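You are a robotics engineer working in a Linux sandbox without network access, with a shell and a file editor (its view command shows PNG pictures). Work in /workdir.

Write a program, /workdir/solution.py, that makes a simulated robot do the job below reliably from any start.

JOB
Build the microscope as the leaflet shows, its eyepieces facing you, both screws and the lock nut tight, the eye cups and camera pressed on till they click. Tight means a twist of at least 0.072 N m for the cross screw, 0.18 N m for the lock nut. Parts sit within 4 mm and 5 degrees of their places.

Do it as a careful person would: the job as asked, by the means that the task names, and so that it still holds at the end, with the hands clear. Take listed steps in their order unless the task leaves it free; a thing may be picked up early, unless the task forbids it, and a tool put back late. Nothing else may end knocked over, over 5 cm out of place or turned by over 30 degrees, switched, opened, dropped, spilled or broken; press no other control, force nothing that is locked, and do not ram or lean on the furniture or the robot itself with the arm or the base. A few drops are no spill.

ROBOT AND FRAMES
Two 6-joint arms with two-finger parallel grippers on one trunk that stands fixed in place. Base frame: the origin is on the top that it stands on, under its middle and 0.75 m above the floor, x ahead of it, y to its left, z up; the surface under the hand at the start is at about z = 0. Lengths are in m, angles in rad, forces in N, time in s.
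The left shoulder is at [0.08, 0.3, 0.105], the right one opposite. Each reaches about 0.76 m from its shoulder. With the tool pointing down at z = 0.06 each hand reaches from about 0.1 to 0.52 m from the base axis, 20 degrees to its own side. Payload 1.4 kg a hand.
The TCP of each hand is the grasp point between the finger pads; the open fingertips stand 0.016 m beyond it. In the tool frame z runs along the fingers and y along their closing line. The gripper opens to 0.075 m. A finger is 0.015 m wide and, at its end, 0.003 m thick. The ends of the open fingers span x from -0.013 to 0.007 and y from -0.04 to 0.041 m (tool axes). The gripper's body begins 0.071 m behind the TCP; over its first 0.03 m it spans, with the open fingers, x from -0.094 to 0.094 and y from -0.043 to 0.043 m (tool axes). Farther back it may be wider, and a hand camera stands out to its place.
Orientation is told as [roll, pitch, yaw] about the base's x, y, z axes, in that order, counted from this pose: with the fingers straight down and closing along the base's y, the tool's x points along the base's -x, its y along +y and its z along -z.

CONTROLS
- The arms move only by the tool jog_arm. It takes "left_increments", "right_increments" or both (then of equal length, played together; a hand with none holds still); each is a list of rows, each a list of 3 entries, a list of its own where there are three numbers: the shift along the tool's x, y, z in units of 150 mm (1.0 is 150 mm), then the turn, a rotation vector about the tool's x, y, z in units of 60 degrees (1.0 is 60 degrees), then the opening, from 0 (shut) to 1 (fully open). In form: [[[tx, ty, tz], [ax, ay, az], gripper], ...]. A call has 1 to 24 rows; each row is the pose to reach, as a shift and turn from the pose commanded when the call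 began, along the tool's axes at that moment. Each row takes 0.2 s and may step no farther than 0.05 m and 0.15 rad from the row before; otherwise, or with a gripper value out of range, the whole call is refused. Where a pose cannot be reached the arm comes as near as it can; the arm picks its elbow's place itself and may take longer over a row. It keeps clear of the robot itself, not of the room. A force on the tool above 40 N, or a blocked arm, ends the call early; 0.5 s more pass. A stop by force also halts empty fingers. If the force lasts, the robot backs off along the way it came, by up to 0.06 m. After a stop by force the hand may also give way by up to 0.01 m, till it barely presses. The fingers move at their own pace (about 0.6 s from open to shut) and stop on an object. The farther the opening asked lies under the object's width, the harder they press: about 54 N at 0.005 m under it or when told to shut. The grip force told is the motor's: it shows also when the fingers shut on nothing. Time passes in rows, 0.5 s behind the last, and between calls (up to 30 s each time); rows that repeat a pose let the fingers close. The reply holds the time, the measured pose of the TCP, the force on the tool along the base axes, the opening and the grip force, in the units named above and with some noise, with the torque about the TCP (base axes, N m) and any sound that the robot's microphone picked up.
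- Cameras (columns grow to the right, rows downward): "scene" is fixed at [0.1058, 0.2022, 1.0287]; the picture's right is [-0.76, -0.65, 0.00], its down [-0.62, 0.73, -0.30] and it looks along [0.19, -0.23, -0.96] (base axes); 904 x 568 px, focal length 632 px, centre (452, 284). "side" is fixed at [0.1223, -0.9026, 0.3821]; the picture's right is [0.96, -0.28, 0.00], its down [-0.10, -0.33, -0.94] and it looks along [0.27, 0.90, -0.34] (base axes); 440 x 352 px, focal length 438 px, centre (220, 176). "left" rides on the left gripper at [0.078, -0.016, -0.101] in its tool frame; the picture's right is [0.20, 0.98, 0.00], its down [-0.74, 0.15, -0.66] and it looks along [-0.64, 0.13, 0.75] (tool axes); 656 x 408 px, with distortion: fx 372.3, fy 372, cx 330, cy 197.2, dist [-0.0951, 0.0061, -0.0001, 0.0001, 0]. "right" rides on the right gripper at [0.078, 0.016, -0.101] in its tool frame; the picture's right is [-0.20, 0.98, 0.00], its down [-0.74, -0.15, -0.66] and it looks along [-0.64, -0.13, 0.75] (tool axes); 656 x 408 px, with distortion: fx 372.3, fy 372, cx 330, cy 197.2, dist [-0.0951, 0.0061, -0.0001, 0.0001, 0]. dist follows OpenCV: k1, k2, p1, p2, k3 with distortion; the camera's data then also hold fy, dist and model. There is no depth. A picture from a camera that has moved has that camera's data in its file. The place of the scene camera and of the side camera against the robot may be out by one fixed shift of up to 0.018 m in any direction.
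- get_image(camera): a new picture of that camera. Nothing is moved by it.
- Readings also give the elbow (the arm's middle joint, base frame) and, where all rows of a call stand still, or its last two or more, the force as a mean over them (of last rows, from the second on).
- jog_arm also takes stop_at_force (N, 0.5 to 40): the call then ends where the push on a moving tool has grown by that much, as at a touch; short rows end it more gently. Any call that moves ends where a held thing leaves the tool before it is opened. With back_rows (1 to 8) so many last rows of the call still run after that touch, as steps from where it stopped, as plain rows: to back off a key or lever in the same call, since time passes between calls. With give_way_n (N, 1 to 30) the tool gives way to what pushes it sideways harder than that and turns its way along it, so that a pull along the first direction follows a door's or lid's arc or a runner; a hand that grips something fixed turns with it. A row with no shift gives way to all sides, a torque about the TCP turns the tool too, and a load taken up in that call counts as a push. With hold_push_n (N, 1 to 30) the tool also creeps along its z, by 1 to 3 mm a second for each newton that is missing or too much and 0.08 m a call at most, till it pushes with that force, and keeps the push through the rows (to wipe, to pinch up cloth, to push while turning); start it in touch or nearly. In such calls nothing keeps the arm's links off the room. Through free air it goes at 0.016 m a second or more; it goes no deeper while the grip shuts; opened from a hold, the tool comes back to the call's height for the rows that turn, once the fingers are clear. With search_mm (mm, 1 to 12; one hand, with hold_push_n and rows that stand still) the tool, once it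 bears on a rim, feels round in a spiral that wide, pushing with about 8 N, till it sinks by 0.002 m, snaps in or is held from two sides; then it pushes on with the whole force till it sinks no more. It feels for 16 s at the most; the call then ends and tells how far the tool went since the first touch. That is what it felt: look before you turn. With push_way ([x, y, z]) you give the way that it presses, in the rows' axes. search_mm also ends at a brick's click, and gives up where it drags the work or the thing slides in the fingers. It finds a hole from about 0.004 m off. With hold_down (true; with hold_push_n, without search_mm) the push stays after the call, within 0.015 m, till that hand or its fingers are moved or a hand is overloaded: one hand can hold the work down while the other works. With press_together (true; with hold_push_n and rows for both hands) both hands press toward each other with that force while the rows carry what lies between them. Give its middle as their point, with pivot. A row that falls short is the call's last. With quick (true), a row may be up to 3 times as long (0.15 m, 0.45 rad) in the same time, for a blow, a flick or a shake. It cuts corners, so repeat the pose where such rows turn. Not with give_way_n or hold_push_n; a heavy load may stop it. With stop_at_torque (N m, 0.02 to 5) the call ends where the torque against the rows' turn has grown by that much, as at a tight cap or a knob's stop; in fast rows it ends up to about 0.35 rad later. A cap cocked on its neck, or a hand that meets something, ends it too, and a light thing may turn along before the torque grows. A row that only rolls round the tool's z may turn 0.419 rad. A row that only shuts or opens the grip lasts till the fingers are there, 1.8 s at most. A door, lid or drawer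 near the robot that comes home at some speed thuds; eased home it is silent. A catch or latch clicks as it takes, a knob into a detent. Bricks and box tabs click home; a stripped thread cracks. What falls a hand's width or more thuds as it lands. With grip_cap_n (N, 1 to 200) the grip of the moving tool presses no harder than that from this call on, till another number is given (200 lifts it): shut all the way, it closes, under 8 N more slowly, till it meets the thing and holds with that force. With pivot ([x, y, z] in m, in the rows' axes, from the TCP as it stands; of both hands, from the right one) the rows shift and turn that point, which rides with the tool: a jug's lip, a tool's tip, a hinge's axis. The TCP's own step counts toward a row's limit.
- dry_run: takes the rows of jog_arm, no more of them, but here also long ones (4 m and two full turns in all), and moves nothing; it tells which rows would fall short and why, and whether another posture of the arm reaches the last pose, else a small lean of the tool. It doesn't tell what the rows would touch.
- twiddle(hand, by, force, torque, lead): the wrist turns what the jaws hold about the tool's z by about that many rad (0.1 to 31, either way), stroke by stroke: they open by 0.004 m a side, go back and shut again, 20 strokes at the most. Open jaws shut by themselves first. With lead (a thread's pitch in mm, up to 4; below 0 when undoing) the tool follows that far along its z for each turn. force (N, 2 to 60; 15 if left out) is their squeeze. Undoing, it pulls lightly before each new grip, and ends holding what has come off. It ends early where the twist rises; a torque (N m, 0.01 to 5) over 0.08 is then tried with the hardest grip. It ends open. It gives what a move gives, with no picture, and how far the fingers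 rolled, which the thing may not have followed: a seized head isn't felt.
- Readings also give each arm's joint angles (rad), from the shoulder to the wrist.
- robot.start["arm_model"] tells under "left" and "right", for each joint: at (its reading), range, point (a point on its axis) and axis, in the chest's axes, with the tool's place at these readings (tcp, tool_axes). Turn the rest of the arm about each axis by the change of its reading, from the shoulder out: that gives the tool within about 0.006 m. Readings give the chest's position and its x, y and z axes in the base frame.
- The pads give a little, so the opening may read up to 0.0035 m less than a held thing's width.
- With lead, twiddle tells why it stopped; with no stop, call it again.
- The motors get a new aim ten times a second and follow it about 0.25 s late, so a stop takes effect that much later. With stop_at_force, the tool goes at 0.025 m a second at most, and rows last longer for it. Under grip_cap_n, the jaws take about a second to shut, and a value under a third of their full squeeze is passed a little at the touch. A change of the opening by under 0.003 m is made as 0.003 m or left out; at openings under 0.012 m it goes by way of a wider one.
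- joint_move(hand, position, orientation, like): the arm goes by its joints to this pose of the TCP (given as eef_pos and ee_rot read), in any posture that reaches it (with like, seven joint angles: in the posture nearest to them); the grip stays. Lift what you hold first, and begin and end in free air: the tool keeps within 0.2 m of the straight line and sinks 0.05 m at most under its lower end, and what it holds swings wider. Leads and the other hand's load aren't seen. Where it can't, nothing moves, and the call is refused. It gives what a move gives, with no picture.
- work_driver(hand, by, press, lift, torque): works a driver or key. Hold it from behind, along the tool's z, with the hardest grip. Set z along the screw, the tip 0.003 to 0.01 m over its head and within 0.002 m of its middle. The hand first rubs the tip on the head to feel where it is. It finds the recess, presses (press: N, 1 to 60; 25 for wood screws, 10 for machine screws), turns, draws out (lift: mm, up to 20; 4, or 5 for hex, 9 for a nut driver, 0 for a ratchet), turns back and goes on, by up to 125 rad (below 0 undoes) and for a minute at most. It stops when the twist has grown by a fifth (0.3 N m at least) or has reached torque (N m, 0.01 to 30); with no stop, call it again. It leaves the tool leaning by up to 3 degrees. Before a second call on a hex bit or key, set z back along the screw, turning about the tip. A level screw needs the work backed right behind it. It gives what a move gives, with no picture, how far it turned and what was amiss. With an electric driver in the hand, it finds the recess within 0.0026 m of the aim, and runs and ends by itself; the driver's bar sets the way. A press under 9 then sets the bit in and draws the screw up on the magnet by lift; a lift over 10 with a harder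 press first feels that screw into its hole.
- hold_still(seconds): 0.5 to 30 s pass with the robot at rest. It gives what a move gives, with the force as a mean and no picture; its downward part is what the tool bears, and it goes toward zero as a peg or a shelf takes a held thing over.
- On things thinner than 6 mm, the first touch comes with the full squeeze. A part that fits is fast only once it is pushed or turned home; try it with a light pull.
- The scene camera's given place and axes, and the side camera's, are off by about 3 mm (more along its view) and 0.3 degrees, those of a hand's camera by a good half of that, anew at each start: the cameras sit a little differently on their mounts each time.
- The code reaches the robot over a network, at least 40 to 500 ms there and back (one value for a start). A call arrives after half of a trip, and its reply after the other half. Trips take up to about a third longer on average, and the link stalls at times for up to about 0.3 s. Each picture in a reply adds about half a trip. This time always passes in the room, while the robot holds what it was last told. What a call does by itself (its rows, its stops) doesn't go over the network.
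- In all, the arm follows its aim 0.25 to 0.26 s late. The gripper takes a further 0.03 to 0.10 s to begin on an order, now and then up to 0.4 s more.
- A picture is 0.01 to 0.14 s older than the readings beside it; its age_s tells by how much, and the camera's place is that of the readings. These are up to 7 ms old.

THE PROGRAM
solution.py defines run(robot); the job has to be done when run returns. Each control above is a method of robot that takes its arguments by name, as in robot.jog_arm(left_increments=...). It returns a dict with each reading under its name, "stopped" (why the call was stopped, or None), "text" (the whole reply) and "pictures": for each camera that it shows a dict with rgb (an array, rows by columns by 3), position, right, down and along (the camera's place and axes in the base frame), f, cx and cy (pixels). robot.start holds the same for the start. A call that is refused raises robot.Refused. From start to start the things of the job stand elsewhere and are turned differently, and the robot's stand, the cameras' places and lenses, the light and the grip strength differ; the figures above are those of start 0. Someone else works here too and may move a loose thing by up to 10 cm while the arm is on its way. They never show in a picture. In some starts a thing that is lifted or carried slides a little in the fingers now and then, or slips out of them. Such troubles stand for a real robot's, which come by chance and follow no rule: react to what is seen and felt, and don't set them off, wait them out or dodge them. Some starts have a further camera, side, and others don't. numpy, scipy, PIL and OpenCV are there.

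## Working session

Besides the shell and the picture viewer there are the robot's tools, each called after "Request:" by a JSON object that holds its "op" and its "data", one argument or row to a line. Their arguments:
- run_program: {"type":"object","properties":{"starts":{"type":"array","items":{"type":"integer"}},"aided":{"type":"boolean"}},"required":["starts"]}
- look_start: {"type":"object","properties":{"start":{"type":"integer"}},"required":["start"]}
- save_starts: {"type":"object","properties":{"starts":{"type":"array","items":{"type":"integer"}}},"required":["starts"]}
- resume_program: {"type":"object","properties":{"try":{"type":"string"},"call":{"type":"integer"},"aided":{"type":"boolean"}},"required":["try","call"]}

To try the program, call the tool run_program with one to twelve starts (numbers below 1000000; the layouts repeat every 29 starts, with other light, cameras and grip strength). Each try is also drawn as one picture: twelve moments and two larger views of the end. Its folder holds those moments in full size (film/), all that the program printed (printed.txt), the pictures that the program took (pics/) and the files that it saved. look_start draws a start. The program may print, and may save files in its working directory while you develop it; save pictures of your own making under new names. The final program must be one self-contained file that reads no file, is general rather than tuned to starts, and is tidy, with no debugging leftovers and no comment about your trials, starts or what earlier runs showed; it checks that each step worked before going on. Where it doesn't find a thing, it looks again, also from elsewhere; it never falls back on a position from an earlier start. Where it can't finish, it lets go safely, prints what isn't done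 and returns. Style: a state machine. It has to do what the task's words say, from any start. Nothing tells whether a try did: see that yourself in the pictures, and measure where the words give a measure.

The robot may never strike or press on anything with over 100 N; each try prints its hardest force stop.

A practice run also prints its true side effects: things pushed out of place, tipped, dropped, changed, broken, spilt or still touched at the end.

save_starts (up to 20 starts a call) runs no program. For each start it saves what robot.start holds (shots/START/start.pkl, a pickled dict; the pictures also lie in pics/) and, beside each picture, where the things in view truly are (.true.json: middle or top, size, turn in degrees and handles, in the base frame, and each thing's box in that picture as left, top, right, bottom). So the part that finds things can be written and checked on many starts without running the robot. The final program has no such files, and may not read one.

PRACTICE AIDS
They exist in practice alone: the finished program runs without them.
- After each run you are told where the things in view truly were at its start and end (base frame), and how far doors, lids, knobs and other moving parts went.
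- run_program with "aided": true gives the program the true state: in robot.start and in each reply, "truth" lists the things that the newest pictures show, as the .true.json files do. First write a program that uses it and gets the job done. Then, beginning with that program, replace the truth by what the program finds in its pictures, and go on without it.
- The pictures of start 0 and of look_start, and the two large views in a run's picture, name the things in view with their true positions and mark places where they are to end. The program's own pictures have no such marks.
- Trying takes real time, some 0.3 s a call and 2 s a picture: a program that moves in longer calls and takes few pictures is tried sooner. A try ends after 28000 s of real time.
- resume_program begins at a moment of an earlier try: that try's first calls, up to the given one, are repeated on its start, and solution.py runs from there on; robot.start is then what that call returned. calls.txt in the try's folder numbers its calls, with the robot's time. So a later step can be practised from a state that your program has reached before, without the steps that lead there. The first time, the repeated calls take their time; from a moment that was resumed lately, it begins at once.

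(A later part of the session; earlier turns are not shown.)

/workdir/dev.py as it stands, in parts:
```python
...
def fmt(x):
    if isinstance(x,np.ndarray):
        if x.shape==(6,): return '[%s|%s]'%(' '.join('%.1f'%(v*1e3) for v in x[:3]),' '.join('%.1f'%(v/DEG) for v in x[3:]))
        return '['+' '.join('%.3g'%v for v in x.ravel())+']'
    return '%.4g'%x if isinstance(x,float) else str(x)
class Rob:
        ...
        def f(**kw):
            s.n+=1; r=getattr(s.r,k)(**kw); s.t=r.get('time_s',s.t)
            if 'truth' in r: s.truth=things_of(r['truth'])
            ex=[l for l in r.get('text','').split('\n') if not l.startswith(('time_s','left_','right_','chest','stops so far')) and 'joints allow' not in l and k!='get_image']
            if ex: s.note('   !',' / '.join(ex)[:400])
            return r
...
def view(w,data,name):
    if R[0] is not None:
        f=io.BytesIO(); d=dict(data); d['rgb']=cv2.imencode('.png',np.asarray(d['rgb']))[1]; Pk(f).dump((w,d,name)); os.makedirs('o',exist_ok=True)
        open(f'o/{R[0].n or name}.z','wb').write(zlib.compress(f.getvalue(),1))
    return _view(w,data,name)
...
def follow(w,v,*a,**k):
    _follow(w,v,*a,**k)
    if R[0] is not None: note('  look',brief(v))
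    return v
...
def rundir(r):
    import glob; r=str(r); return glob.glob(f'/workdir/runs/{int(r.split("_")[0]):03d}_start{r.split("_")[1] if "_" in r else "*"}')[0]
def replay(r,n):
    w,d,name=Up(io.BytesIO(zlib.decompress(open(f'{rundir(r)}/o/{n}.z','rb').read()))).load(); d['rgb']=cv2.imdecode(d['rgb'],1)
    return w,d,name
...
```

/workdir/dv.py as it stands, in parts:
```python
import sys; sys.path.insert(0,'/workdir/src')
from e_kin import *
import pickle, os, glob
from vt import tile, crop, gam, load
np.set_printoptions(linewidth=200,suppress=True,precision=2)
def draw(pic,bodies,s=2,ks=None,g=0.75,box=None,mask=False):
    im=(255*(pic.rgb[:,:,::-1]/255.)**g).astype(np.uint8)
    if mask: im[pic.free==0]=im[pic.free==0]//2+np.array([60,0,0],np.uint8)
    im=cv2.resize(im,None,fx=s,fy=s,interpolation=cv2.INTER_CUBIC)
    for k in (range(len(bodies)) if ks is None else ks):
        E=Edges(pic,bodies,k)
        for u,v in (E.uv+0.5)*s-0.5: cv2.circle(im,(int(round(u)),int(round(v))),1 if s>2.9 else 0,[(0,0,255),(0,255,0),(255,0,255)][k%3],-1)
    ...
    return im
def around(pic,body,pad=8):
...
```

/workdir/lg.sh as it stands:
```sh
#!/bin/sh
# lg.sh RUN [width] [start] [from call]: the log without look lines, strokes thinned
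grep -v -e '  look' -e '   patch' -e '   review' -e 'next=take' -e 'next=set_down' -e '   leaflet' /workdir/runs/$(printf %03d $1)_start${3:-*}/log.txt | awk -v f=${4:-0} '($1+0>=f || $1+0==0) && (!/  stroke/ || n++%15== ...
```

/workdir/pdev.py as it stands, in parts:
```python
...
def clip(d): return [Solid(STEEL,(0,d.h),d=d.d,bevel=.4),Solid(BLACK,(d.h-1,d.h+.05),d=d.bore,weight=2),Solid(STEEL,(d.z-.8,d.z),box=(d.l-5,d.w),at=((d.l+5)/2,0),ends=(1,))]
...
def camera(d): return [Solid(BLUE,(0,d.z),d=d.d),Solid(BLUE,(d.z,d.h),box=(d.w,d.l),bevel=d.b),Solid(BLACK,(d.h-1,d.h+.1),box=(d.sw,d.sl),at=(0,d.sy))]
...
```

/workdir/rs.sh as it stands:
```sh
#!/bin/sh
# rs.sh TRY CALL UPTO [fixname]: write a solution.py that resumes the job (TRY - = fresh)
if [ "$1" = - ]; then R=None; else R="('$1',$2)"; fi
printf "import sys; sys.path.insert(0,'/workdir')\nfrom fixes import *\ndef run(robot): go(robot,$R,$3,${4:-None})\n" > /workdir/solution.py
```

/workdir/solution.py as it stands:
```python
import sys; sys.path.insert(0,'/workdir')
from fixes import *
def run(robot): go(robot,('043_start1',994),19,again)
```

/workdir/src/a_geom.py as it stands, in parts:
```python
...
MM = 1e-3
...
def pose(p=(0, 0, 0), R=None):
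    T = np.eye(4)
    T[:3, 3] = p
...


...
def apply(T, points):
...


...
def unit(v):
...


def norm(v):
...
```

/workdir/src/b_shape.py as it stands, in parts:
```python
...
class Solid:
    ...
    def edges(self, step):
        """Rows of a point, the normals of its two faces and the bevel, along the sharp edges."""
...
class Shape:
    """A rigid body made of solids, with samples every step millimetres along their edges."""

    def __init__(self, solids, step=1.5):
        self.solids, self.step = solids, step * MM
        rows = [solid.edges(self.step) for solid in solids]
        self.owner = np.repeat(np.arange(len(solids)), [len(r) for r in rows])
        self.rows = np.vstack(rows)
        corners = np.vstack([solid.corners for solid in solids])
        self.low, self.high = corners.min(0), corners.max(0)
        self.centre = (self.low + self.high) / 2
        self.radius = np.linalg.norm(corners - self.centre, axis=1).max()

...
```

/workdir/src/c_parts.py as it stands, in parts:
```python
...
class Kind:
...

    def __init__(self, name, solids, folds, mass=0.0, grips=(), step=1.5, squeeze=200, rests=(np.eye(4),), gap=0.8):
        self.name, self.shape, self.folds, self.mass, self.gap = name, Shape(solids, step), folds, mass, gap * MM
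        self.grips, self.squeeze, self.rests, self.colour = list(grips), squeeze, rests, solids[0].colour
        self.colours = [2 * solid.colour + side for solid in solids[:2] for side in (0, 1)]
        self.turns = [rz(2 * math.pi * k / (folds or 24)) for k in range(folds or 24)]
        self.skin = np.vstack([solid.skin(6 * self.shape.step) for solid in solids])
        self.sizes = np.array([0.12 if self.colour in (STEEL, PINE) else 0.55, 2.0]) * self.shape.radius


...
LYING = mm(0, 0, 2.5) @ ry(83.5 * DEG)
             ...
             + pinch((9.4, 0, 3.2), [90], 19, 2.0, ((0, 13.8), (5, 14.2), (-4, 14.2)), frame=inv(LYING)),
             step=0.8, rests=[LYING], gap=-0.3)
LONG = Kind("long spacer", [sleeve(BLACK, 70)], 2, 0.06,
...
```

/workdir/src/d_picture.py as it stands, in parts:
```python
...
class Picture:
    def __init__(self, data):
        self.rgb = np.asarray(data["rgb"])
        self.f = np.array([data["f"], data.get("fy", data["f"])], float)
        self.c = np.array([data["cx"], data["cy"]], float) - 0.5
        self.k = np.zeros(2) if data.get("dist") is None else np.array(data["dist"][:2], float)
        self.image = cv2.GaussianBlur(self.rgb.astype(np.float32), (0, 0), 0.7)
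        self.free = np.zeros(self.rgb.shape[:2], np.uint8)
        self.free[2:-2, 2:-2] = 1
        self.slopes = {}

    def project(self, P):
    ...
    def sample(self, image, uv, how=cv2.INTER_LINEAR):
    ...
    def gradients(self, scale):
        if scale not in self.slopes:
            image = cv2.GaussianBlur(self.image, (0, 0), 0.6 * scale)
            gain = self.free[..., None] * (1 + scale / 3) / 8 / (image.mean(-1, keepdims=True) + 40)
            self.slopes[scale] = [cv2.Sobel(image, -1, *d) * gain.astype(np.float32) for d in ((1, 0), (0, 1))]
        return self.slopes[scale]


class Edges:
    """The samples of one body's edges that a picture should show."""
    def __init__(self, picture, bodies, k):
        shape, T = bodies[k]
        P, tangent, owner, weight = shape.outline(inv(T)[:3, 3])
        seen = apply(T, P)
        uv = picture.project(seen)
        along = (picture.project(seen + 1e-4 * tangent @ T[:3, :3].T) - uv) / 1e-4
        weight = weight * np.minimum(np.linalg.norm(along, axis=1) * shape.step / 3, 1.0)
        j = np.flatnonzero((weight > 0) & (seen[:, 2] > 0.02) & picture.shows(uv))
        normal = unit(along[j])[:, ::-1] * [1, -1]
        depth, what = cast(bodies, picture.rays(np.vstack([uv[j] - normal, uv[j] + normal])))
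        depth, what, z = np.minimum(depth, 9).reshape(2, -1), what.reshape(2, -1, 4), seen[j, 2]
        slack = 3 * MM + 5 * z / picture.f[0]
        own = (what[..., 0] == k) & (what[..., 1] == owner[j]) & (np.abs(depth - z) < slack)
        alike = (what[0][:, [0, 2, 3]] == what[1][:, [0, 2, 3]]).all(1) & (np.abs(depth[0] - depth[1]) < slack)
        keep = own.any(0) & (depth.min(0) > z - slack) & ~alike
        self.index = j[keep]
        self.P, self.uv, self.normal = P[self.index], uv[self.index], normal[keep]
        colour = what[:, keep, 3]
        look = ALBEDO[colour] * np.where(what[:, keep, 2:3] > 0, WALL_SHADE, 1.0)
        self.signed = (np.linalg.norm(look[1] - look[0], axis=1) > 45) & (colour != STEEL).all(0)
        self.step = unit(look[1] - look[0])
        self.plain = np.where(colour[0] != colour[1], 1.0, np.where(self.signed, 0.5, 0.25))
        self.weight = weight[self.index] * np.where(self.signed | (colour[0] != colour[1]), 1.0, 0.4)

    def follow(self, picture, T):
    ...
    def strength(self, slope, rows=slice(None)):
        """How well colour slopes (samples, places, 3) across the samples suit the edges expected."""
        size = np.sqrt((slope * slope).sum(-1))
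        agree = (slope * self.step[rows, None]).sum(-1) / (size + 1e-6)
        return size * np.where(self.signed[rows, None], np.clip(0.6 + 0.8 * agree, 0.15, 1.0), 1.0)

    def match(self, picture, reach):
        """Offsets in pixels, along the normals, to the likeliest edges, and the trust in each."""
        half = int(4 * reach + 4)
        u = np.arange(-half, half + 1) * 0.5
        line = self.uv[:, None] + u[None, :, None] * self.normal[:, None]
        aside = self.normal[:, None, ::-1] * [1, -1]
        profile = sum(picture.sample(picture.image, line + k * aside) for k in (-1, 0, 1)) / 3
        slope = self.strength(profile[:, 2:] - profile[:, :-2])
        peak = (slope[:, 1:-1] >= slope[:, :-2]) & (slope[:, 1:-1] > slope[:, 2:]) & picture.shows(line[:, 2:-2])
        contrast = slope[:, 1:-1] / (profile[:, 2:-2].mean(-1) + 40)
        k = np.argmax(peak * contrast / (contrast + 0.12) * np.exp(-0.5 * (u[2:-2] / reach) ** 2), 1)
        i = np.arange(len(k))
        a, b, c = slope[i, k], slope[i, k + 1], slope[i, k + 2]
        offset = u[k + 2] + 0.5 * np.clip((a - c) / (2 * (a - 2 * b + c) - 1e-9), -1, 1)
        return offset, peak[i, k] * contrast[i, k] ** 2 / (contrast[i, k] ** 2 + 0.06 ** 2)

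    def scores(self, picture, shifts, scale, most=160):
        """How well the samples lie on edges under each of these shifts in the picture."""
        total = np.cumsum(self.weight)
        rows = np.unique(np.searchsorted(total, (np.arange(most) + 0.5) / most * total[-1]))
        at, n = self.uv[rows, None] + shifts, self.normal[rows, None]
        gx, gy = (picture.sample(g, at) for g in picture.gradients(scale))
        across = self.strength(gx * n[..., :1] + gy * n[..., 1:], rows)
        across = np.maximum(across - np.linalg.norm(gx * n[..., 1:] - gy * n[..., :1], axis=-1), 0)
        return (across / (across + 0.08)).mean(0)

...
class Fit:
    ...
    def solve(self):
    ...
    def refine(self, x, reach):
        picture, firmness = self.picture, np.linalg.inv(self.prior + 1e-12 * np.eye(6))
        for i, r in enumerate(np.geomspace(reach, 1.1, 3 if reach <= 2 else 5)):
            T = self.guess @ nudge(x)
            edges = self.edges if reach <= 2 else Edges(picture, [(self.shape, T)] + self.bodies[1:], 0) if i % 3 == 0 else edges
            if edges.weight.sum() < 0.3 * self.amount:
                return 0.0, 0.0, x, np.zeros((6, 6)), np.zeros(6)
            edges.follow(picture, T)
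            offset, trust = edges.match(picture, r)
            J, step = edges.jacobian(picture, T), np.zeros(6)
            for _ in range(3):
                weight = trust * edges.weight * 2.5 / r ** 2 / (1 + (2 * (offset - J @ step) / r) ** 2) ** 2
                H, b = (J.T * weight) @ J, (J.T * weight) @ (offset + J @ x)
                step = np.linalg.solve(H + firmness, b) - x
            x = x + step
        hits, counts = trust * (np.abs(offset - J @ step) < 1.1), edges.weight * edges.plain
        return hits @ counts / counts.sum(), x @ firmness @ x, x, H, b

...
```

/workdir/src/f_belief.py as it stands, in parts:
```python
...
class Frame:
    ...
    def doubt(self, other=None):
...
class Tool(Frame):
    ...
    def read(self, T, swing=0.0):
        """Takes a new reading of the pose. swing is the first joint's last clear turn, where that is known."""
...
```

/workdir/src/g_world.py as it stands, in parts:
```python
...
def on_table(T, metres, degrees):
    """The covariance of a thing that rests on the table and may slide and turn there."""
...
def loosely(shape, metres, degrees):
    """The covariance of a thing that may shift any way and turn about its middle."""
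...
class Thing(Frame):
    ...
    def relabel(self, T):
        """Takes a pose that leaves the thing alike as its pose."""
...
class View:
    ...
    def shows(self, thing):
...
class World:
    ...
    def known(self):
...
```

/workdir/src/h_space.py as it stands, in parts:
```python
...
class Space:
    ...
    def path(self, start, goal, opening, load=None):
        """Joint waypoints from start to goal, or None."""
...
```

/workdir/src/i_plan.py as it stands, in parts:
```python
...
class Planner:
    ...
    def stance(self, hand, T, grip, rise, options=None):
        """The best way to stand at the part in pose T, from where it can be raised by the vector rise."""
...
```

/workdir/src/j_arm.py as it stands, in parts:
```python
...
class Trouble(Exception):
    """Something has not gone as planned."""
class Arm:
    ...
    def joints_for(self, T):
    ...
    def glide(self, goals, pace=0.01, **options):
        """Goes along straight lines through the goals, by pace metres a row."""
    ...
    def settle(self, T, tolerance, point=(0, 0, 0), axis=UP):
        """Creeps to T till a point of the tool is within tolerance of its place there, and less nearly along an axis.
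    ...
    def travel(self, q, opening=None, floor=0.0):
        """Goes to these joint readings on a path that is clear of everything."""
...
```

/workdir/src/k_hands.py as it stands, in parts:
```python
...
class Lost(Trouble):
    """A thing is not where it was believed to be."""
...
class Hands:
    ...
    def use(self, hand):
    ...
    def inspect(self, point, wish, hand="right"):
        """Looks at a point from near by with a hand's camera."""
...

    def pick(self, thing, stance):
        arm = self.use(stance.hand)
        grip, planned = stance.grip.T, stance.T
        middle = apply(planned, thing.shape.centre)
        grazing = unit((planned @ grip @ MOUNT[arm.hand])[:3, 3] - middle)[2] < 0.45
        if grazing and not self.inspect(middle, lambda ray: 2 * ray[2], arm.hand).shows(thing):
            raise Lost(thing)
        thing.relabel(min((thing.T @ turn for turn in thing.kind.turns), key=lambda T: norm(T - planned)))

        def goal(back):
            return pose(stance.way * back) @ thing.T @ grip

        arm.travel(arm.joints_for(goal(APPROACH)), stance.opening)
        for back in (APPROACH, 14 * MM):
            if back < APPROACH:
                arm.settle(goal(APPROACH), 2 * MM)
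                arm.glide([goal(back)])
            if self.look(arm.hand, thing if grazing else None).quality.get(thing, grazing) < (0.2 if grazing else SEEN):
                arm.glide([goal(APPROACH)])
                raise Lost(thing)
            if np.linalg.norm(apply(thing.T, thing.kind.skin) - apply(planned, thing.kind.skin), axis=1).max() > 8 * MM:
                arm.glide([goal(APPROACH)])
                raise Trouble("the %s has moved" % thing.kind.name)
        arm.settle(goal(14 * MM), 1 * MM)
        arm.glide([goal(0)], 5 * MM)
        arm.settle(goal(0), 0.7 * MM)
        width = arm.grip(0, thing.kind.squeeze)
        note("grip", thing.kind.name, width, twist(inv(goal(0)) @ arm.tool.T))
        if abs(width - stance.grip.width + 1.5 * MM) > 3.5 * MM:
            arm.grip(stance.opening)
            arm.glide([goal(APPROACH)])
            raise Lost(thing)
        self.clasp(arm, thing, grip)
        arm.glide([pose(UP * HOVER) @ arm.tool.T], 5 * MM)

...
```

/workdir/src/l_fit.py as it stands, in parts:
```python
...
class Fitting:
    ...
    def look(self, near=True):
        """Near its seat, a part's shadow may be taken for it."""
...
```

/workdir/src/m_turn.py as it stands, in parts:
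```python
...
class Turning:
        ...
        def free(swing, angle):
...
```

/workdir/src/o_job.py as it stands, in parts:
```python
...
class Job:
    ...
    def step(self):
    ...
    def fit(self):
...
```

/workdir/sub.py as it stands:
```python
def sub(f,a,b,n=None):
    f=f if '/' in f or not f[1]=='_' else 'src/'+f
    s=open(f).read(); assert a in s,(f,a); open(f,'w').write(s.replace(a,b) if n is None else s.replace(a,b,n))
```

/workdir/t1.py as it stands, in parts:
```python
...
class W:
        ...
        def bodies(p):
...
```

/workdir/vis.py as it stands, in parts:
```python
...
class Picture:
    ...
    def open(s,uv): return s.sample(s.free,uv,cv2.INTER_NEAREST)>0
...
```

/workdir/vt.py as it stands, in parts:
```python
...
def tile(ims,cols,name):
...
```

```bash
cd /workdir; ./lg.sh 44 190 | grep -v nudged
```

```text
994 errand binocular head binocular head False r c1.4 l39 w28 h-46 z45 r c1.6 l39 w28 h-11 z45 [0.473 -0.64]
1006 grip binocular head 0.0274 [0.4 -0.3 0.4|0.2 0.4 0.1]
1012 put binocular head [-0.4 1.2 0.9|-0.4 0.1 0.2]
1016 == binocular head next=plan t=2069
1016 errand binocular head binocular head True r c0.5 l27 w56 h-60 z32 r c1.5 l27 w56 h-2 z32 b1.0 [0.339 -0.378]
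1020 TROUBLE the binocular head is not in its place
1020 == binocular head next=recover t=2080
1023 == binocular head next=plan t=2087
1023 errand binocular head binocular head True r c0.5 l27 w56 h-46 z32 r c1.5 l27 w56 h-2 z32 b1.0 [0.339 -0.378]
1027 TROUBLE the binocular head is not in its place
1027 == binocular head next=recover t=2098
1030 == binocular head next=plan t=2106
1030 errand binocular head binocular head True r c0.5 l27 w56 h-46 z32 r c1.5 l27 w56 h-2 z32 b1.0 [0.339 -0.378]
1034 TROUBLE the binocular head is not in its place
1034 == binocular head next=recover t=2117
1037 == binocular head next=plan t=2124
1037 errand binocular head binocular head True r c0.5 l27 w56 h-46 z32 r c1.5 l27 w56 h-2 z32 b1.0 [0.339 -0.378]
1041 TROUBLE the binocular head is not in its place
1041 == binocular head next=recover t=2136
1044 == binocular head next=plan t=2143
1044 errand binocular head binocular head True r c0.5 l27 w56 h-46 z32 r c1.5 l27 w56 h-2 z32 b1.0 [0.339 -0.378]
1048 TROUBLE the binocular head is not in its place
1048 == binocular head next=recover t=2155
1051 == binocular head next=plan t=2162
1051 errand binocular head binocular head True r c0.5 l27 w56 h-46 z32 r c1.5 l27 w56 h-2 z32 b1.0 [0.339 -0.378]
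1055 TROUBLE the binocular head is not in its place
1055 == binocular head next=recover t=2173
1058 == binocular head next=plan t=2180
1058 errand binocular head binocular head True r c0.5 l27 w56 h-46 z32 r c1.5 l27 w56 h-2 z32 b1.0 [0.339 -0.378]
1062 TROUBLE the binocular head is not in its place
1062 == binocular head next=recover t=2192
1065 == binocular head next=plan t=2199
1065 errand binocular head binocular head True r c0.5 l27 w56 h-46 z32 r c1.5 l27 w56 h-2 z32 b1.0 [0.339 -0.378]
1069 TROUBLE the binocular head is not in its place
1069 == binocular head next=recover t=2211
1072 == binocular head next=plan t=2218
1072 errand binocular head binocular head True r c0.5 l27 w56 h-46 z32 r c1.5 l27 w56 h-2 z32 b1.0 [0.339 -0.378]
1076 TROUBLE the binocular head is not in its place
1076 == binocular head next=recover t=2230
1079 == binocular head next=plan t=2237
1079 errand binocular head binocular head True r c0.5 l27 w56 h-46 z32 r c1.5 l27 w56 h-2 z32 b1.0 [0.339 -0.378]
1083 TROUBLE the binocular head is not in its place
1083 == binocular head next=give_up t=2248
1083 == binocular head next=None t=2248
```

```bash
cd /workdir; grep -E '^(101[0-9]|102[0-7]) ' runs/044_start1/log.txt | grep -e look -e nudged| cut -c1-110; python3 ov.py 44 1016 1019 1026 -s 0.7 >/dev/null
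```

```text
1016   look base:78/0.84 head:228/0.22 eyepi:149/0.67 space:34/0.24 colum:17/0.59 screw:10/0.75
1019   look head:293/0.10 camer:69/0.64
1023   look tube:87/0.71 base:24/0.81 camer:45/0.29 cup:31/0.87
1026   look head:318/0.26 camer:89/0.69
```

View /workdir/v/a.png

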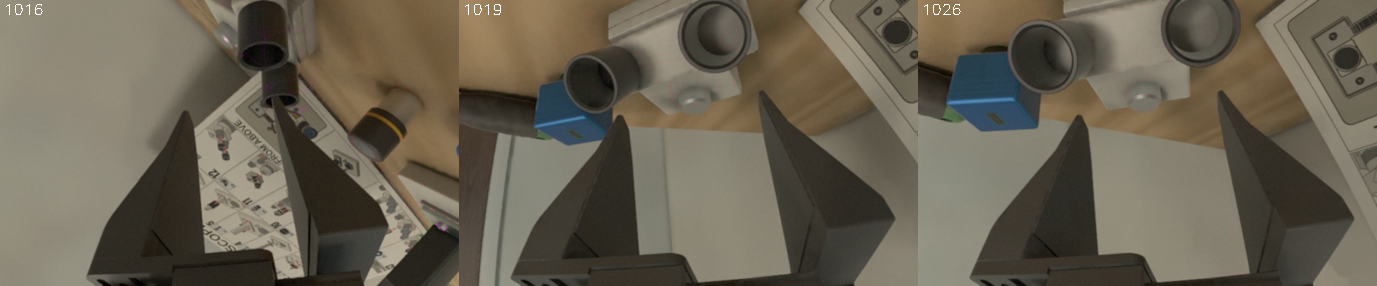

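```bash
cd /workdir; grep -E '^(1005|100[0-9]|101[0-2]|102[1-3]) ' runs/044_start1/log.txt | grep -e look -e nudged -e patch| cut -c1-110; python3 ov.py 44 1026 1016 -s 1.5 -c 80,0,460,230 >/dev/null
```

```text
1000   look head:247/0.76
1002   look head:221/0.85
1009   look base:86/0.90 head:134/0.73 eyepi:101/0.62 cup:58/0.70 space:20/0.48 colum:19/0.54 screw:11/0.80
1023   look tube:87/0.71 base:24/0.81 camer:45/0.29 cup:31/0.87
1023    patch [343 134] 90.51 0.6863 binocular head 1.77
```

View /workdir/v/a.png

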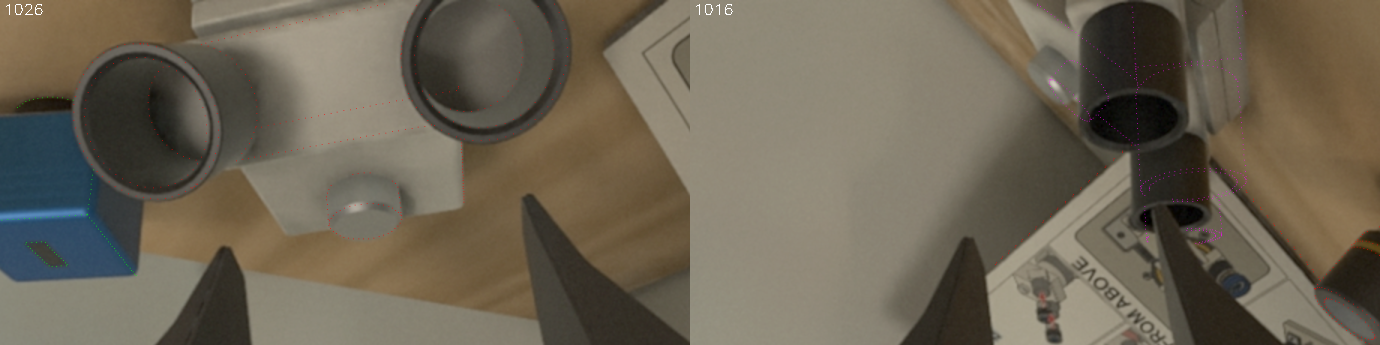

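```bash
cd /workdir; cat > t32.py <<'E'
from dev import *
from vt import tile
ims=[]
for r,n in (('42',355),('42',371),('41',367),('42',447-2)):
    try: w,d,name=replay(r,n)
    except Exception as e: print(e); continue
    v=w.view(d,name); t=min((t for t in w.known() if t.kind is SCREW and t.parent is None),key=lambda t:norm(t.T[:3,3]-v.camera.T[:3,3]))
    u,vv=v.picture.project(apply(inv(v.camera.T)@t.T,t.shape.centre)).astype(int)
    im=v.picture.image[vv-30:vv+30,u-30:u+30]; g=np.log(im+10); ch=g[...,2]-g[...,0]
    ch=np.clip((ch-np.median(ch))*500+60,0,255)
    ims+=[cv2.resize(x.astype(np.uint8),None,fx=2.8,fy=2.8,interpolation=cv2.INTER_NEAREST) for x in (np.clip(im*1.4,0,255),np.dstack([ch]*3))]
tile(ims,8,'v/a.png')
E
python3 t32.py
```

```text
[Errno 2] No such file or directory: '/workdir/runs/042_start1/o/445.z'
```

View /workdir/v/a.png

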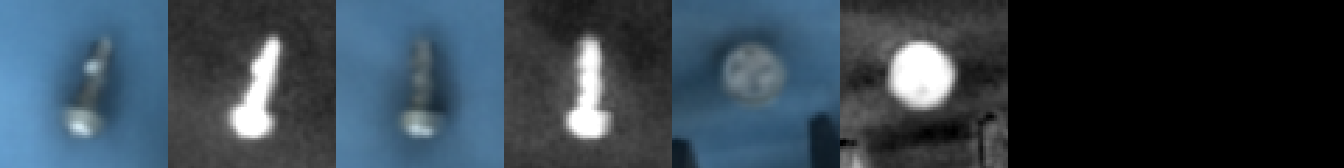

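```bash
cd /workdir; cp src/d_picture.py /tmp/d_old.py; cat > t33.py <<'E'
# mean quality per kind over saved looks: t33.py out RUN:step ...
from dev import *
import glob,collections
res={}
for a in sys.argv[2:]:
    r,k=a.split(':')
    ns=sorted(int(os.path.basename(f)[:-2]) for f in glob.glob(rundir(r)+'/o/[0-9]*.z'))[::int(k)]
    for n in ns:
        w,d,name=replay(r,n); v=w.view(d,name); w.follow(v)
        for t,q in v.quality.items():
            if v.amount[t]>12: res[r,n,w.things.index(t)]=(t.kind.name,q)
pickle.dump(res,open(sys.argv[1],'wb'))
by=collections.defaultdict(list)
for k,q in res.values(): by[k].append(q)
print(' | '.join('%s %d %.2f %.0f%%'%(k.split()[-1][:5]+k[0],len(q),np.mean(q),100*np.mean(np.array(q)<SEEN)) for k,q in sorted(by.items())))
E
time python3 t33.py /tmp/q0.pkl 41:2 42:2 43:2 44:2 | tail -1
python3 - <<'E'
from sub import sub
sub('d_picture.py','''        self.free = np.zeros(''','''        self.planes = np.dstack([self.image, 130 * np.log((self.image[..., 2] + 10) / (self.image[..., 0] + 10))])
        self.free = np.zeros(''')
sub('d_picture.py','''            image = cv2.GaussianBlur(self.image, (0, 0), 0.6 * scale)
            gain = self.free[..., None] * (1 + scale / 3) / 8 / (image.mean(-1, keepdims=True) + 40)''','''            image = cv2.GaussianBlur(self.planes, (0, 0), 0.6 * scale)
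            gain = self.free[..., None] * (1 + scale / 3) / 8 / (image[..., :3].mean(-1, keepdims=True) + 40)''')
sub('d_picture.py','''        self.step = unit(look[1] - look[0])
''','''        self.step = unit(look[1] - look[0])
        self.tint = ((colour[0] == WOOD) & (colour[1] == STEEL)) * 1.0 - ((colour[1] == WOOD) & (colour[0] == STEEL))
        self.coarse = np.clip(0.35 * MM * picture.f[0] / z[keep], 1.0, 3.0)
''')
sub('d_picture.py','''        """How well colour slopes (samples, places, 3) across the samples suit the edges expected."""
        size = np.sqrt((slope * slope).sum(-1))
        agree = (slope * self.step[rows, None]).sum(-1) / (size + 1e-6)
        return size * np.where(self.signed[rows, None], np.clip(0.6 + 0.8 * agree, 0.15, 1.0), 1.0)
''','''        """How well the slopes (samples, places, planes) across the samples suit the edges expected.

        Steel on wood is told by its tint, which shadows leave alone."""
        size, tint = np.sqrt((slope[..., :3] ** 2).sum(-1)), self.tint[rows, None]
        agree = (slope[..., :3] * self.step[rows, None]).sum(-1) / (size + 1e-6)
        size = size * np.where(self.signed[rows, None], np.clip(0.6 + 0.8 * agree, 0.15, 1.0), 1.0 - 0.6 * np.abs(tint))
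        return np.maximum(size, 1.5 * tint * slope[..., 3])
''')
sub('d_picture.py','''        half = int(4 * reach + 4)
''','''        half = int(4 * reach.max() + 4)
''')
sub('d_picture.py','''picture.sample(picture.image, line + k * aside)''','''picture.sample(picture.planes, line + k * aside)''')
sub('d_picture.py','''(profile[:, 2:-2].mean(-1) + 40)''','''(profile[:, 2:-2, :3].mean(-1) + 40)''')
sub('d_picture.py','''(u[2:-2] / reach) ** 2''','''(u[2:-2] / reach[:, None]) ** 2''')
sub('d_picture.py','''np.linalg.norm(gx * n[..., 1:] - gy * n[..., :1], axis=-1), 0)''','''np.linalg.norm((gx * n[..., 1:] - gy * n[..., :1])[..., :3], axis=-1), 0)''')
sub('d_picture.py','''            offset, trust = edges.match(picture, r)
''','''            r = r * edges.coarse
            offset, trust = edges.match(picture, r)
''')
sub('d_picture.py','''(np.abs(offset - J @ step) < 1.1)''','''(np.abs(offset - J @ step) < r)''')
E
time python3 t33.py /tmp/q1.pkl 41:2 42:2 43:2 44:2 | tail -1;  python3 ov.py 42 355 363 367 371 -s 4 -k screw -c 0,0,85,85
```

```text
baseb 48 0.84 0% | headb 34 0.69 6% | camerc 32 0.59 31% | tubec 23 0.67 4% | columc 37 0.75 5% | cupe 23 0.83 0% | eyepie 48 0.73 0% | armf 28 0.59 21% | nutl 16 0.85 0% | spacel 20 0.68 15% | lampr 39 0.58 33% | screws 18 0.53 39% | spaces 14 0.74 0% | clips 37 0.85 0% | discs 22 0.85 5% | blockw 6 0.75 0% | barrez 51 0.82 0%
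baseb 48 0.84 0% | headb 34 0.67 6% | camerc 32 0.59 31% | tubec 23 0.56 22% | columc 37 0.76 5% | cupe 23 0.83 0% | eyepie 48 0.72 0% | armf 28 0.60 18% | nutl 16 0.85 0% | spacel 20 0.68 15% | lampr 39 0.58 33% | screws 18 0.66 11% | spaces 14 0.75 0% | clips 37 0.87 0% | discs 22 0.86 5% | blockw 6 0.75 0% | barrez 51 0.84 0%
355 head:254/0.53 barre:188/0.74 eyepi:123/0.77 cup:101/0.76 camer:40/0.48 screw:28/0.39 tube:23/0.37
363 barre:192/0.72 eyepi:122/0.75 cup:111/0.76 camer:38/0.46 screw:29/0.49 tube:19/0.37
367 barre:193/0.73 cup:125/0.75 eyepi:122/0.78 camer:42/0.42 screw:28/0.50 tube:21/0.37
371 barre:265/0.72 base:77/0.94 screw:29/0.42 camer:27/0.89
real	0m17.395s
user	0m16.875s
sys	0m0.271s

real	0m20.052s
user	0m18.996s
sys	0m0.330s
```

View /workdir/v/a.png

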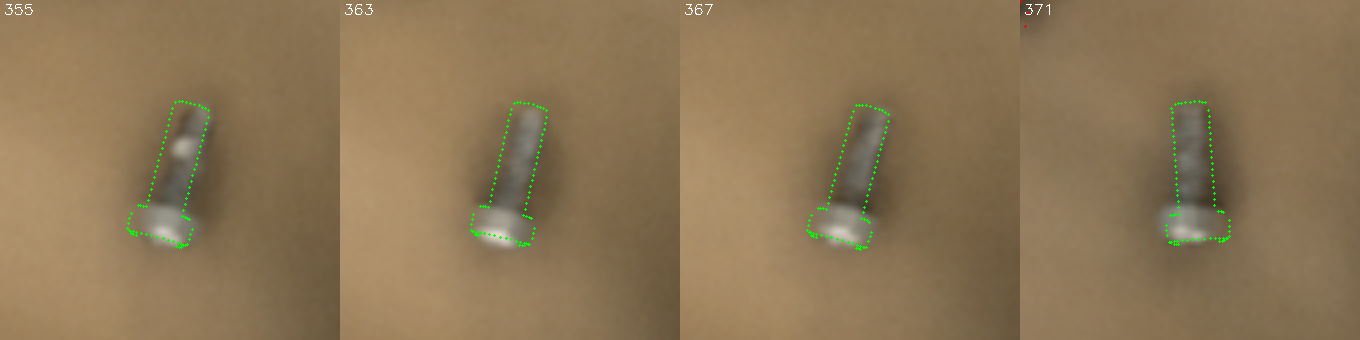

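```bash
cd /workdir; cat > t32.py <<'E'
from dev import *
from vt import tile
ims=[]
for r,n in (('42',355),('42',371),('42',363),('42',367)):
    w,d,name=replay(r,n)
    v=w.view(d,name); w.follow(v); t=min((t for t in w.known() if t.kind is SCREW and t.parent is None),key=lambda t:norm(t.T[:3,3]-v.camera.T[:3,3]))
    f=w.fit(v,t,on_table(t.T,2*MM,3)).solve(); print(n,f.quality,fmt(f.x),norm(f.T[:3,3]),fmt(np.sqrt(np.diag(t.doubt(v.camera)))))
    u,vv=v.picture.project(apply(inv(v.camera.T)@t.T,t.shape.centre)).astype(int)
    ch=v.picture.planes[vv-28:vv+28,u-28:u+28,3]; ch=np.clip((ch-np.median(ch))*3+40,0,255)
    im=cv2.resize(np.dstack([ch]*3).astype(np.uint8),None,fx=6,fy=6,interpolation=cv2.INTER_CUBIC)
    for p in Edges(v.picture,[(t.shape,f.T)],0).uv: cv2.circle(im,tuple(((p-(u-28,vv-28)+.5)*6).astype(int).tolist()),1,(0,0,255),-1)
    ims.append(im)
tile(ims,4,'v/a.png')
E
python3 t32.py
```

```text
355 0.5496166855151727 [-0.0 0.6 -0.0|-1.1 0.0 0.1] 0.20630105816376854 [0.2 0.3 0.3|1.5 0.1 0.2]
371 0.5117571497131027 [0.0 -0.7 0.2|0.6 -0.0 -0.1] 0.20692815858382174 [0.3 0.5 0.4|1.8 0.1 0.2]
363 0.5500257804867112 [0.1 0.1 0.5|0.0 0.0 -0.0] 0.2086545516965132 [0.3 0.3 0.3|1.4 0.1 0.2]
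367 0.5094516564986012 [0.0 0.0 0.0|-0.9 0.0 0.1] 0.2081644998269341 [0.3 0.3 0.2|1.3 0.1 0.2]
```

View /workdir/v/a.png

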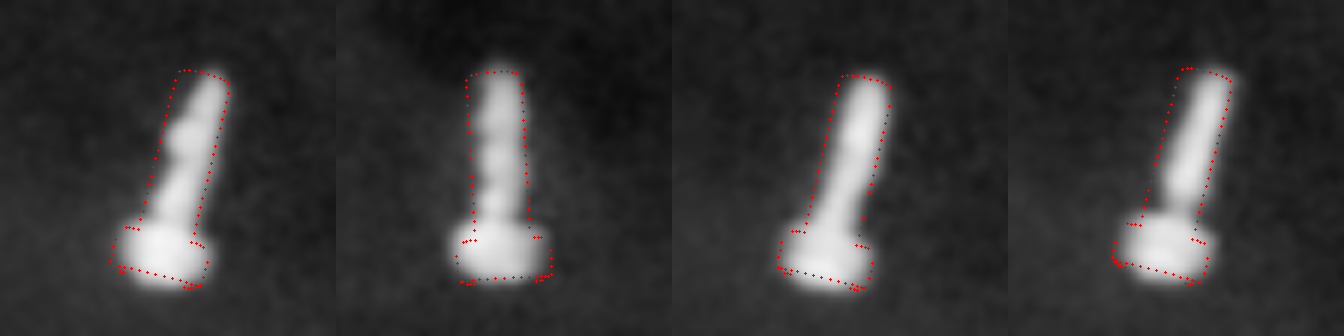

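```bash
cd /workdir; python3 - <<'E'
from sub import sub
sub('d_picture.py','''np.clip(0.35 * MM * picture.f[0] / z[keep], 1.0, 3.0)''','''np.clip(shape.blur * picture.f[0] / z[keep], 1.0, 3.0)''')
sub('d_picture.py','''1.0 - 0.6 * np.abs(tint))''','''1.0)''')
sub('b_shape.py','''with samples every step millimetres along their edges."""

    def __init__(self, solids, step=1.5):
        self.solids, self.step = solids, step * MM''','''with samples every step millimetres along edges that may look blur millimetres off."""

    def __init__(self, solids, step=1.5, blur=0.35):
        self.solids, self.step, self.blur = solids, step * MM, blur * MM''')
sub('c_parts.py','''rests=(np.eye(4),), gap=0.8):
        self.name, self.shape, self.folds, self.mass, self.gap = name, Shape(solids, step), folds, mass, gap * MM''','''rests=(np.eye(4),), gap=0.8, blur=0.35):
        self.name, self.shape, self.folds, self.mass, self.gap = name, Shape(solids, step, blur), folds, mass, gap * MM''')
sub('c_parts.py','''rests=[LYING], gap=-0.3)''','''rests=[LYING], gap=-0.3, blur=0.9)''')
E
python3 t33.py /tmp/q1.pkl 41:2 42:2 43:2 44:2 | tail -1; python3 t32.py
```

```text
baseb 48 0.84 0% | headb 34 0.69 6% | camerc 32 0.59 31% | tubec 23 0.69 4% | columc 37 0.77 5% | cupe 23 0.83 0% | eyepie 48 0.75 0% | armf 28 0.60 18% | nutl 16 0.85 0% | spacel 20 0.68 15% | lampr 39 0.58 33% | screws 18 0.82 0% | spaces 14 0.75 0% | clips 37 0.87 0% | discs 22 0.86 5% | blockw 6 0.75 0% | barrez 51 0.84 0%
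  nudged screw 0.5328 0.7916 [-0.0 0.6 -0.2|-1.6 -0.0 0.2]
355 0.7704444772500835 [0.0 -0.1 0.0|-0.2 -0.0 0.0] 0.20630937525945056 [0.2 0.5 0.4|2.5 0.1 0.3]
371 0.7212021757435577 [0.0 -0.6 0.0|0.7 -0.0 -0.1] 0.20692867613449692 [0.3 0.4 0.3|1.7 0.1 0.2]
363 0.6987769752166392 [0.1 0.1 0.5|0.3 0.0 -0.0] 0.2086839492623683 [0.3 0.3 0.3|1.4 0.1 0.2]
367 0.6195574964797287 [-0.0 0.1 -0.2|-0.6 0.0 0.1] 0.20820647570782982 [0.3 0.3 0.3|1.5 0.1 0.2]
```

View /workdir/v/a.png

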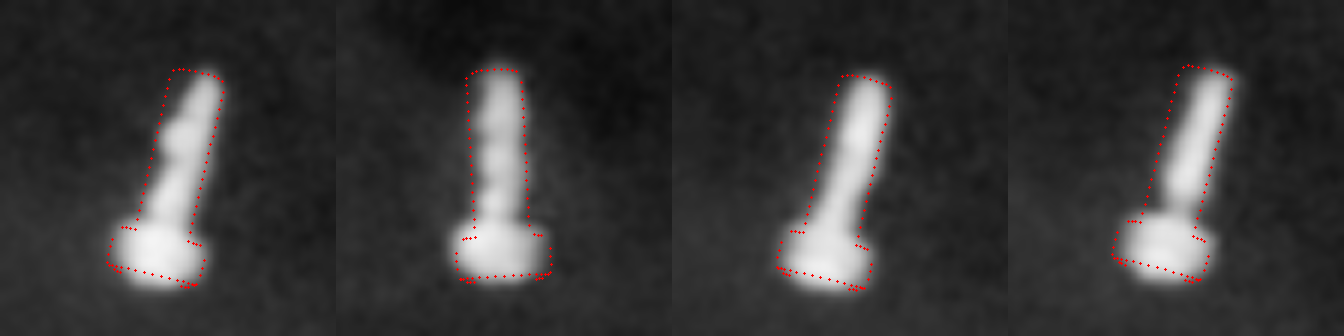

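```bash
cd /workdir; ./rs.sh 044_start1 1023 19 again
```

```text
(no output)
```

Request:
{"op": "resume_program", "data": {
  "try": "044_start1",
  "call": 1023
}}

```text
start 1: the program ran to its end; ended at 2272 s after 67 calls; force stops 0; side effects: none; picture: runs/045_start1/film.png
truly, at the start (base frame, m): microscope base middle [0.361, -0.376, 0.015], turned -92.0 degrees; stage disc middle [0.166, -0.244, 0.004], turned 85.0 degrees; stage clip middle [0.087, -0.442, 0.009], turned -126.0 degrees; stage clip middle [0.15, -0.45, 0.009], turned 165.0 degrees; upright column middle [0.607, -0.025, 0.089], turned -122.0 degrees; long spacer middle [0.137, -0.125, 0.035], turned 121.0 degrees; ring lamp middle [0.422, -0.201, 0.01], turned 177.0 degrees; short spacer middle [0.478, -0.041, 0.01], turned 79.0 degrees; focus arm middle [0.253, -0.194, 0.025], turned -179.0 degrees; zoom barrel middle [0.471, -0.511, 0.051], turned 90.0 degrees; binocular head middle [0.546, -0.698, 0.031], turned 175.0 degrees; eyepiece middle [0.214, -0.631, 0.022], turned -93.0 degrees; eyepiece middle [0.41, -0.546, 0.022], turned -99.0 degrees; camera tube middle [0.3, -0.55, 0.021], turned 162.0 degrees; cross screw middle [0.517, -0.628, 0.004], turned 10.0 degrees; cross screw middle [0.31, -0.627, 0.004], turned 24.0 degrees
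truly, at the end (base frame, m): microscope base middle [0.361, -0.376, 0.015], turned -92.0 degrees; stage disc middle [0.331, -0.375, 0.022], turned 80.0 degrees; stage clip middle [0.35, -0.342, 0.027], turned -119.0 degrees; stage clip middle [0.348, -0.409, 0.027], turned 116.0 degrees; upright column middle [0.421, -0.379, 0.107], turned 88.0 degrees; long spacer middle [0.421, -0.379, 0.061], turned 88.0 degrees; ring lamp middle [0.362, -0.377, 0.106], turned -92.0 degrees; short spacer middle [0.421, -0.379, 0.126], turned 88.0 degrees; focus arm middle [0.369, -0.377, 0.161], turned -92.0 degrees; zoom barrel middle [0.331, -0.376, 0.159], turned 88.0 degrees; binocular head middle [0.463, -0.635, 0.031], turned -136.0 degrees; eyepiece middle [0.214, -0.631, 0.022], turned -93.0 degrees; eyepiece middle [0.41, -0.546, 0.022], turned -99.0 degrees; camera tube middle [0.3, -0.55, 0.021], turned 162.0 degrees; cross screw middle [0.422, -0.346, 0.02], turned 85.0 degrees; lock nut middle [0.421, -0.379, 0.194], turned -102.0 degrees
```

```bash
cd /workdir; ./lg.sh 45 170 | grep -v -e nudged -e '== ' | head -90
```

```text
1023 errand binocular head binocular head True r c0.5 l27 w56 h-46 z32 r c1.5 l27 w56 h-2 z32 b1.0 [0.339 -0.378]
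1027 TROUBLE the binocular head is not in its place
1030 errand binocular head binocular head True r c0.5 l27 w56 h-46 z32 r c1.5 l27 w56 h-2 z32 b1.0 [0.339 -0.378]
1034 TROUBLE the binocular head is not in its place
1037 errand binocular head binocular head True r c0.5 l27 w56 h-46 z32 r c1.5 l27 w56 h-2 z32 b1.0 [0.339 -0.378]
1041 TROUBLE the binocular head is not in its place
1044 errand binocular head binocular head True r c0.5 l27 w56 h-46 z32 r c1.5 l27 w56 h-2 z32 b1.0 [0.339 -0.378]
1048 TROUBLE the binocular head is not in its place
1051 errand binocular head binocular head True r c0.5 l27 w56 h-46 z32 r c1.5 l27 w56 h-2 z32 b1.0 [0.339 -0.378]
1055 TROUBLE the binocular head is not in its place
1058 errand binocular head binocular head True r c0.5 l27 w56 h-46 z32 r c1.5 l27 w56 h-2 z32 b1.0 [0.339 -0.378]
1062 TROUBLE the binocular head is not in its place
1065 errand binocular head binocular head True r c0.5 l27 w56 h-46 z32 r c1.5 l27 w56 h-2 z32 b1.0 [0.339 -0.378]
1069 TROUBLE the binocular head is not in its place
1072 errand binocular head binocular head True r c0.5 l27 w56 h-46 z32 r c1.5 l27 w56 h-2 z32 b1.0 [0.339 -0.378]
1076 TROUBLE the binocular head is not in its place
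1079 errand binocular head binocular head True r c0.5 l27 w56 h-46 z32 r c1.5 l27 w56 h-2 z32 b1.0 [0.339 -0.378]
1083 TROUBLE the binocular head is not in its place
1086 errand binocular head binocular head True r c0.5 l27 w56 h-46 z32 r c1.5 l27 w56 h-2 z32 b1.0 [0.339 -0.378]
1090 TROUBLE the binocular head is not in its place
```

```bash
cd /workdir; cat > t34.py <<'E'
# t34.py kind RUN:n ... : free fit of one thing, edges coloured by hit
from dev import *
from vt import tile
ims=[]; S=float(os.environ.get('S',2))
for a in sys.argv[2:]:
    r,n=a.split(':'); w,d,name=replay(r,n); v=w.view(d,name); w.follow(v)
    t=min((t for t in v.amount if sys.argv[1] in t.kind.name),key=lambda t:norm(t.T[:3,3]-v.camera.T[:3,3]))
    f=w.fit(v,t,loosely(t.shape,1.5*MM,1.5)).solve(); print(n,'%.2f'%v.quality.get(t,0),'free %.2f'%f.quality,fmt(f.x),fmt(np.sqrt(np.diag(t.doubt(v.camera)))))
    E=Edges(v.picture,[(t.shape,f.T)]+f.bodies[1:],0); off,tr=E.match(v.picture,1.1*E.coarse)
    lo=np.maximum(E.uv.min(0)-12,0).astype(int); hi=(E.uv.max(0)+12).astype(int); s=min(S*2,680/(hi-lo).max())
    im=v.picture.rgb[lo[1]:hi[1],lo[0]:hi[0],::-1]; im=cv2.resize((255*(im/255)**.7).astype(np.uint8),None,fx=s,fy=s,interpolation=cv2.INTER_CUBIC)
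    for p,o,k,c in zip(E.uv,off,tr,E.coarse): cv2.circle(im,tuple(((p-lo+.5)*s).astype(int).tolist()),1,(0,255,0) if abs(o)<1.1*c and k>.4 else (0,0,255),-1)
    ims.append(cv2.copyMakeBorder(im,0,max(0,400-im.shape[0]),0,max(0,680-im.shape[1]),0)[:680,:680])
H=max(i.shape[0] for i in ims); tile([cv2.copyMakeBorder(i,0,H-i.shape[0],0,0,0) for i in ims],2,'v/a.png')
E
grep -E '^(102[4-7]) ' runs/045_start1/log.txt | grep look;  python3 t34.py head 45:1026 44:1009
```

```text
1026   look head:314/0.41 camer:89/0.70
1026 0.41 free 0.43 [0.4 0.8 0.1|1.2 -0.3 -0.5] [0.5 0.4 0.3|0.1 0.1 0.2]
1009 0.73 free 0.76 [-0.6 0.1 -0.1|0.0 -0.1 0.3] [0.4 0.2 0.2|0.2 0.2 0.2]
```

View /workdir/v/a.png

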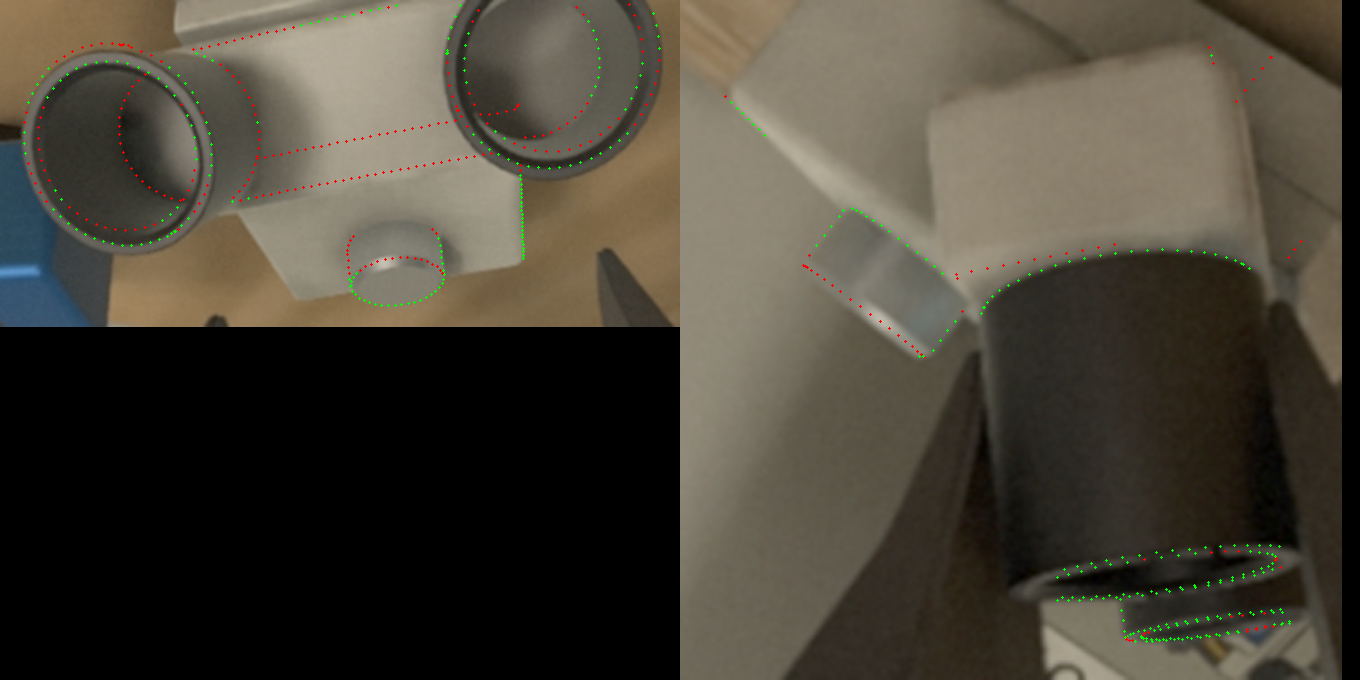

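```bash
cd /workdir; python3 - <<'E'
s=open('src/k_hands.py').read()
i=s.index('    def pick(self, thing, stance):'); j=s.index('        arm.settle(goal(14 * MM), 1 * MM)')
s=s[:i]+'''    def pick(self, thing, stance):
        """A thing that the coming hand sees badly is first checked from above."""
        arm, grip, middle = self.use(stance.hand), stance.grip.T, apply(stance.T, thing.shape.centre)
        thing.relabel(min((thing.T @ turn for turn in thing.kind.turns), key=lambda T: norm(T - stance.T)))

        def goal(back):
            return pose(stance.way * back) @ thing.T @ grip

        def check_place():
            if np.linalg.norm(apply(thing.T, thing.kind.skin) - apply(stance.T, thing.kind.skin), axis=1).max() > 8 * MM:
                raise Trouble("the %s has moved" % thing.kind.name)

        def seen(checked):
            view = self.look(arm.hand, thing if checked else None)
            check_place()
            return view.quality.get(thing, checked) > (0.2 if checked else SEEN)

        grazing = unit((goal(0) @ MOUNT[arm.hand])[:3, 3] - middle)[2] < 0.45
        for checked in (True,) if grazing else (False, True):
            if checked and not self.inspect(middle, lambda ray: 2 * ray[2], arm.hand).shows(thing):
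                raise Lost(thing)
            check_place()
            arm.travel(arm.joints_for(goal(APPROACH)), stance.opening)
            if seen(checked):
                break
        else:
            raise Lost(thing)
        arm.settle(goal(APPROACH), 2 * MM)
        arm.glide([goal(14 * MM)])
        seen(True)
'''+s[j:]
open('src/k_hands.py','w').write(s)
E
```

```text
(no output)
```

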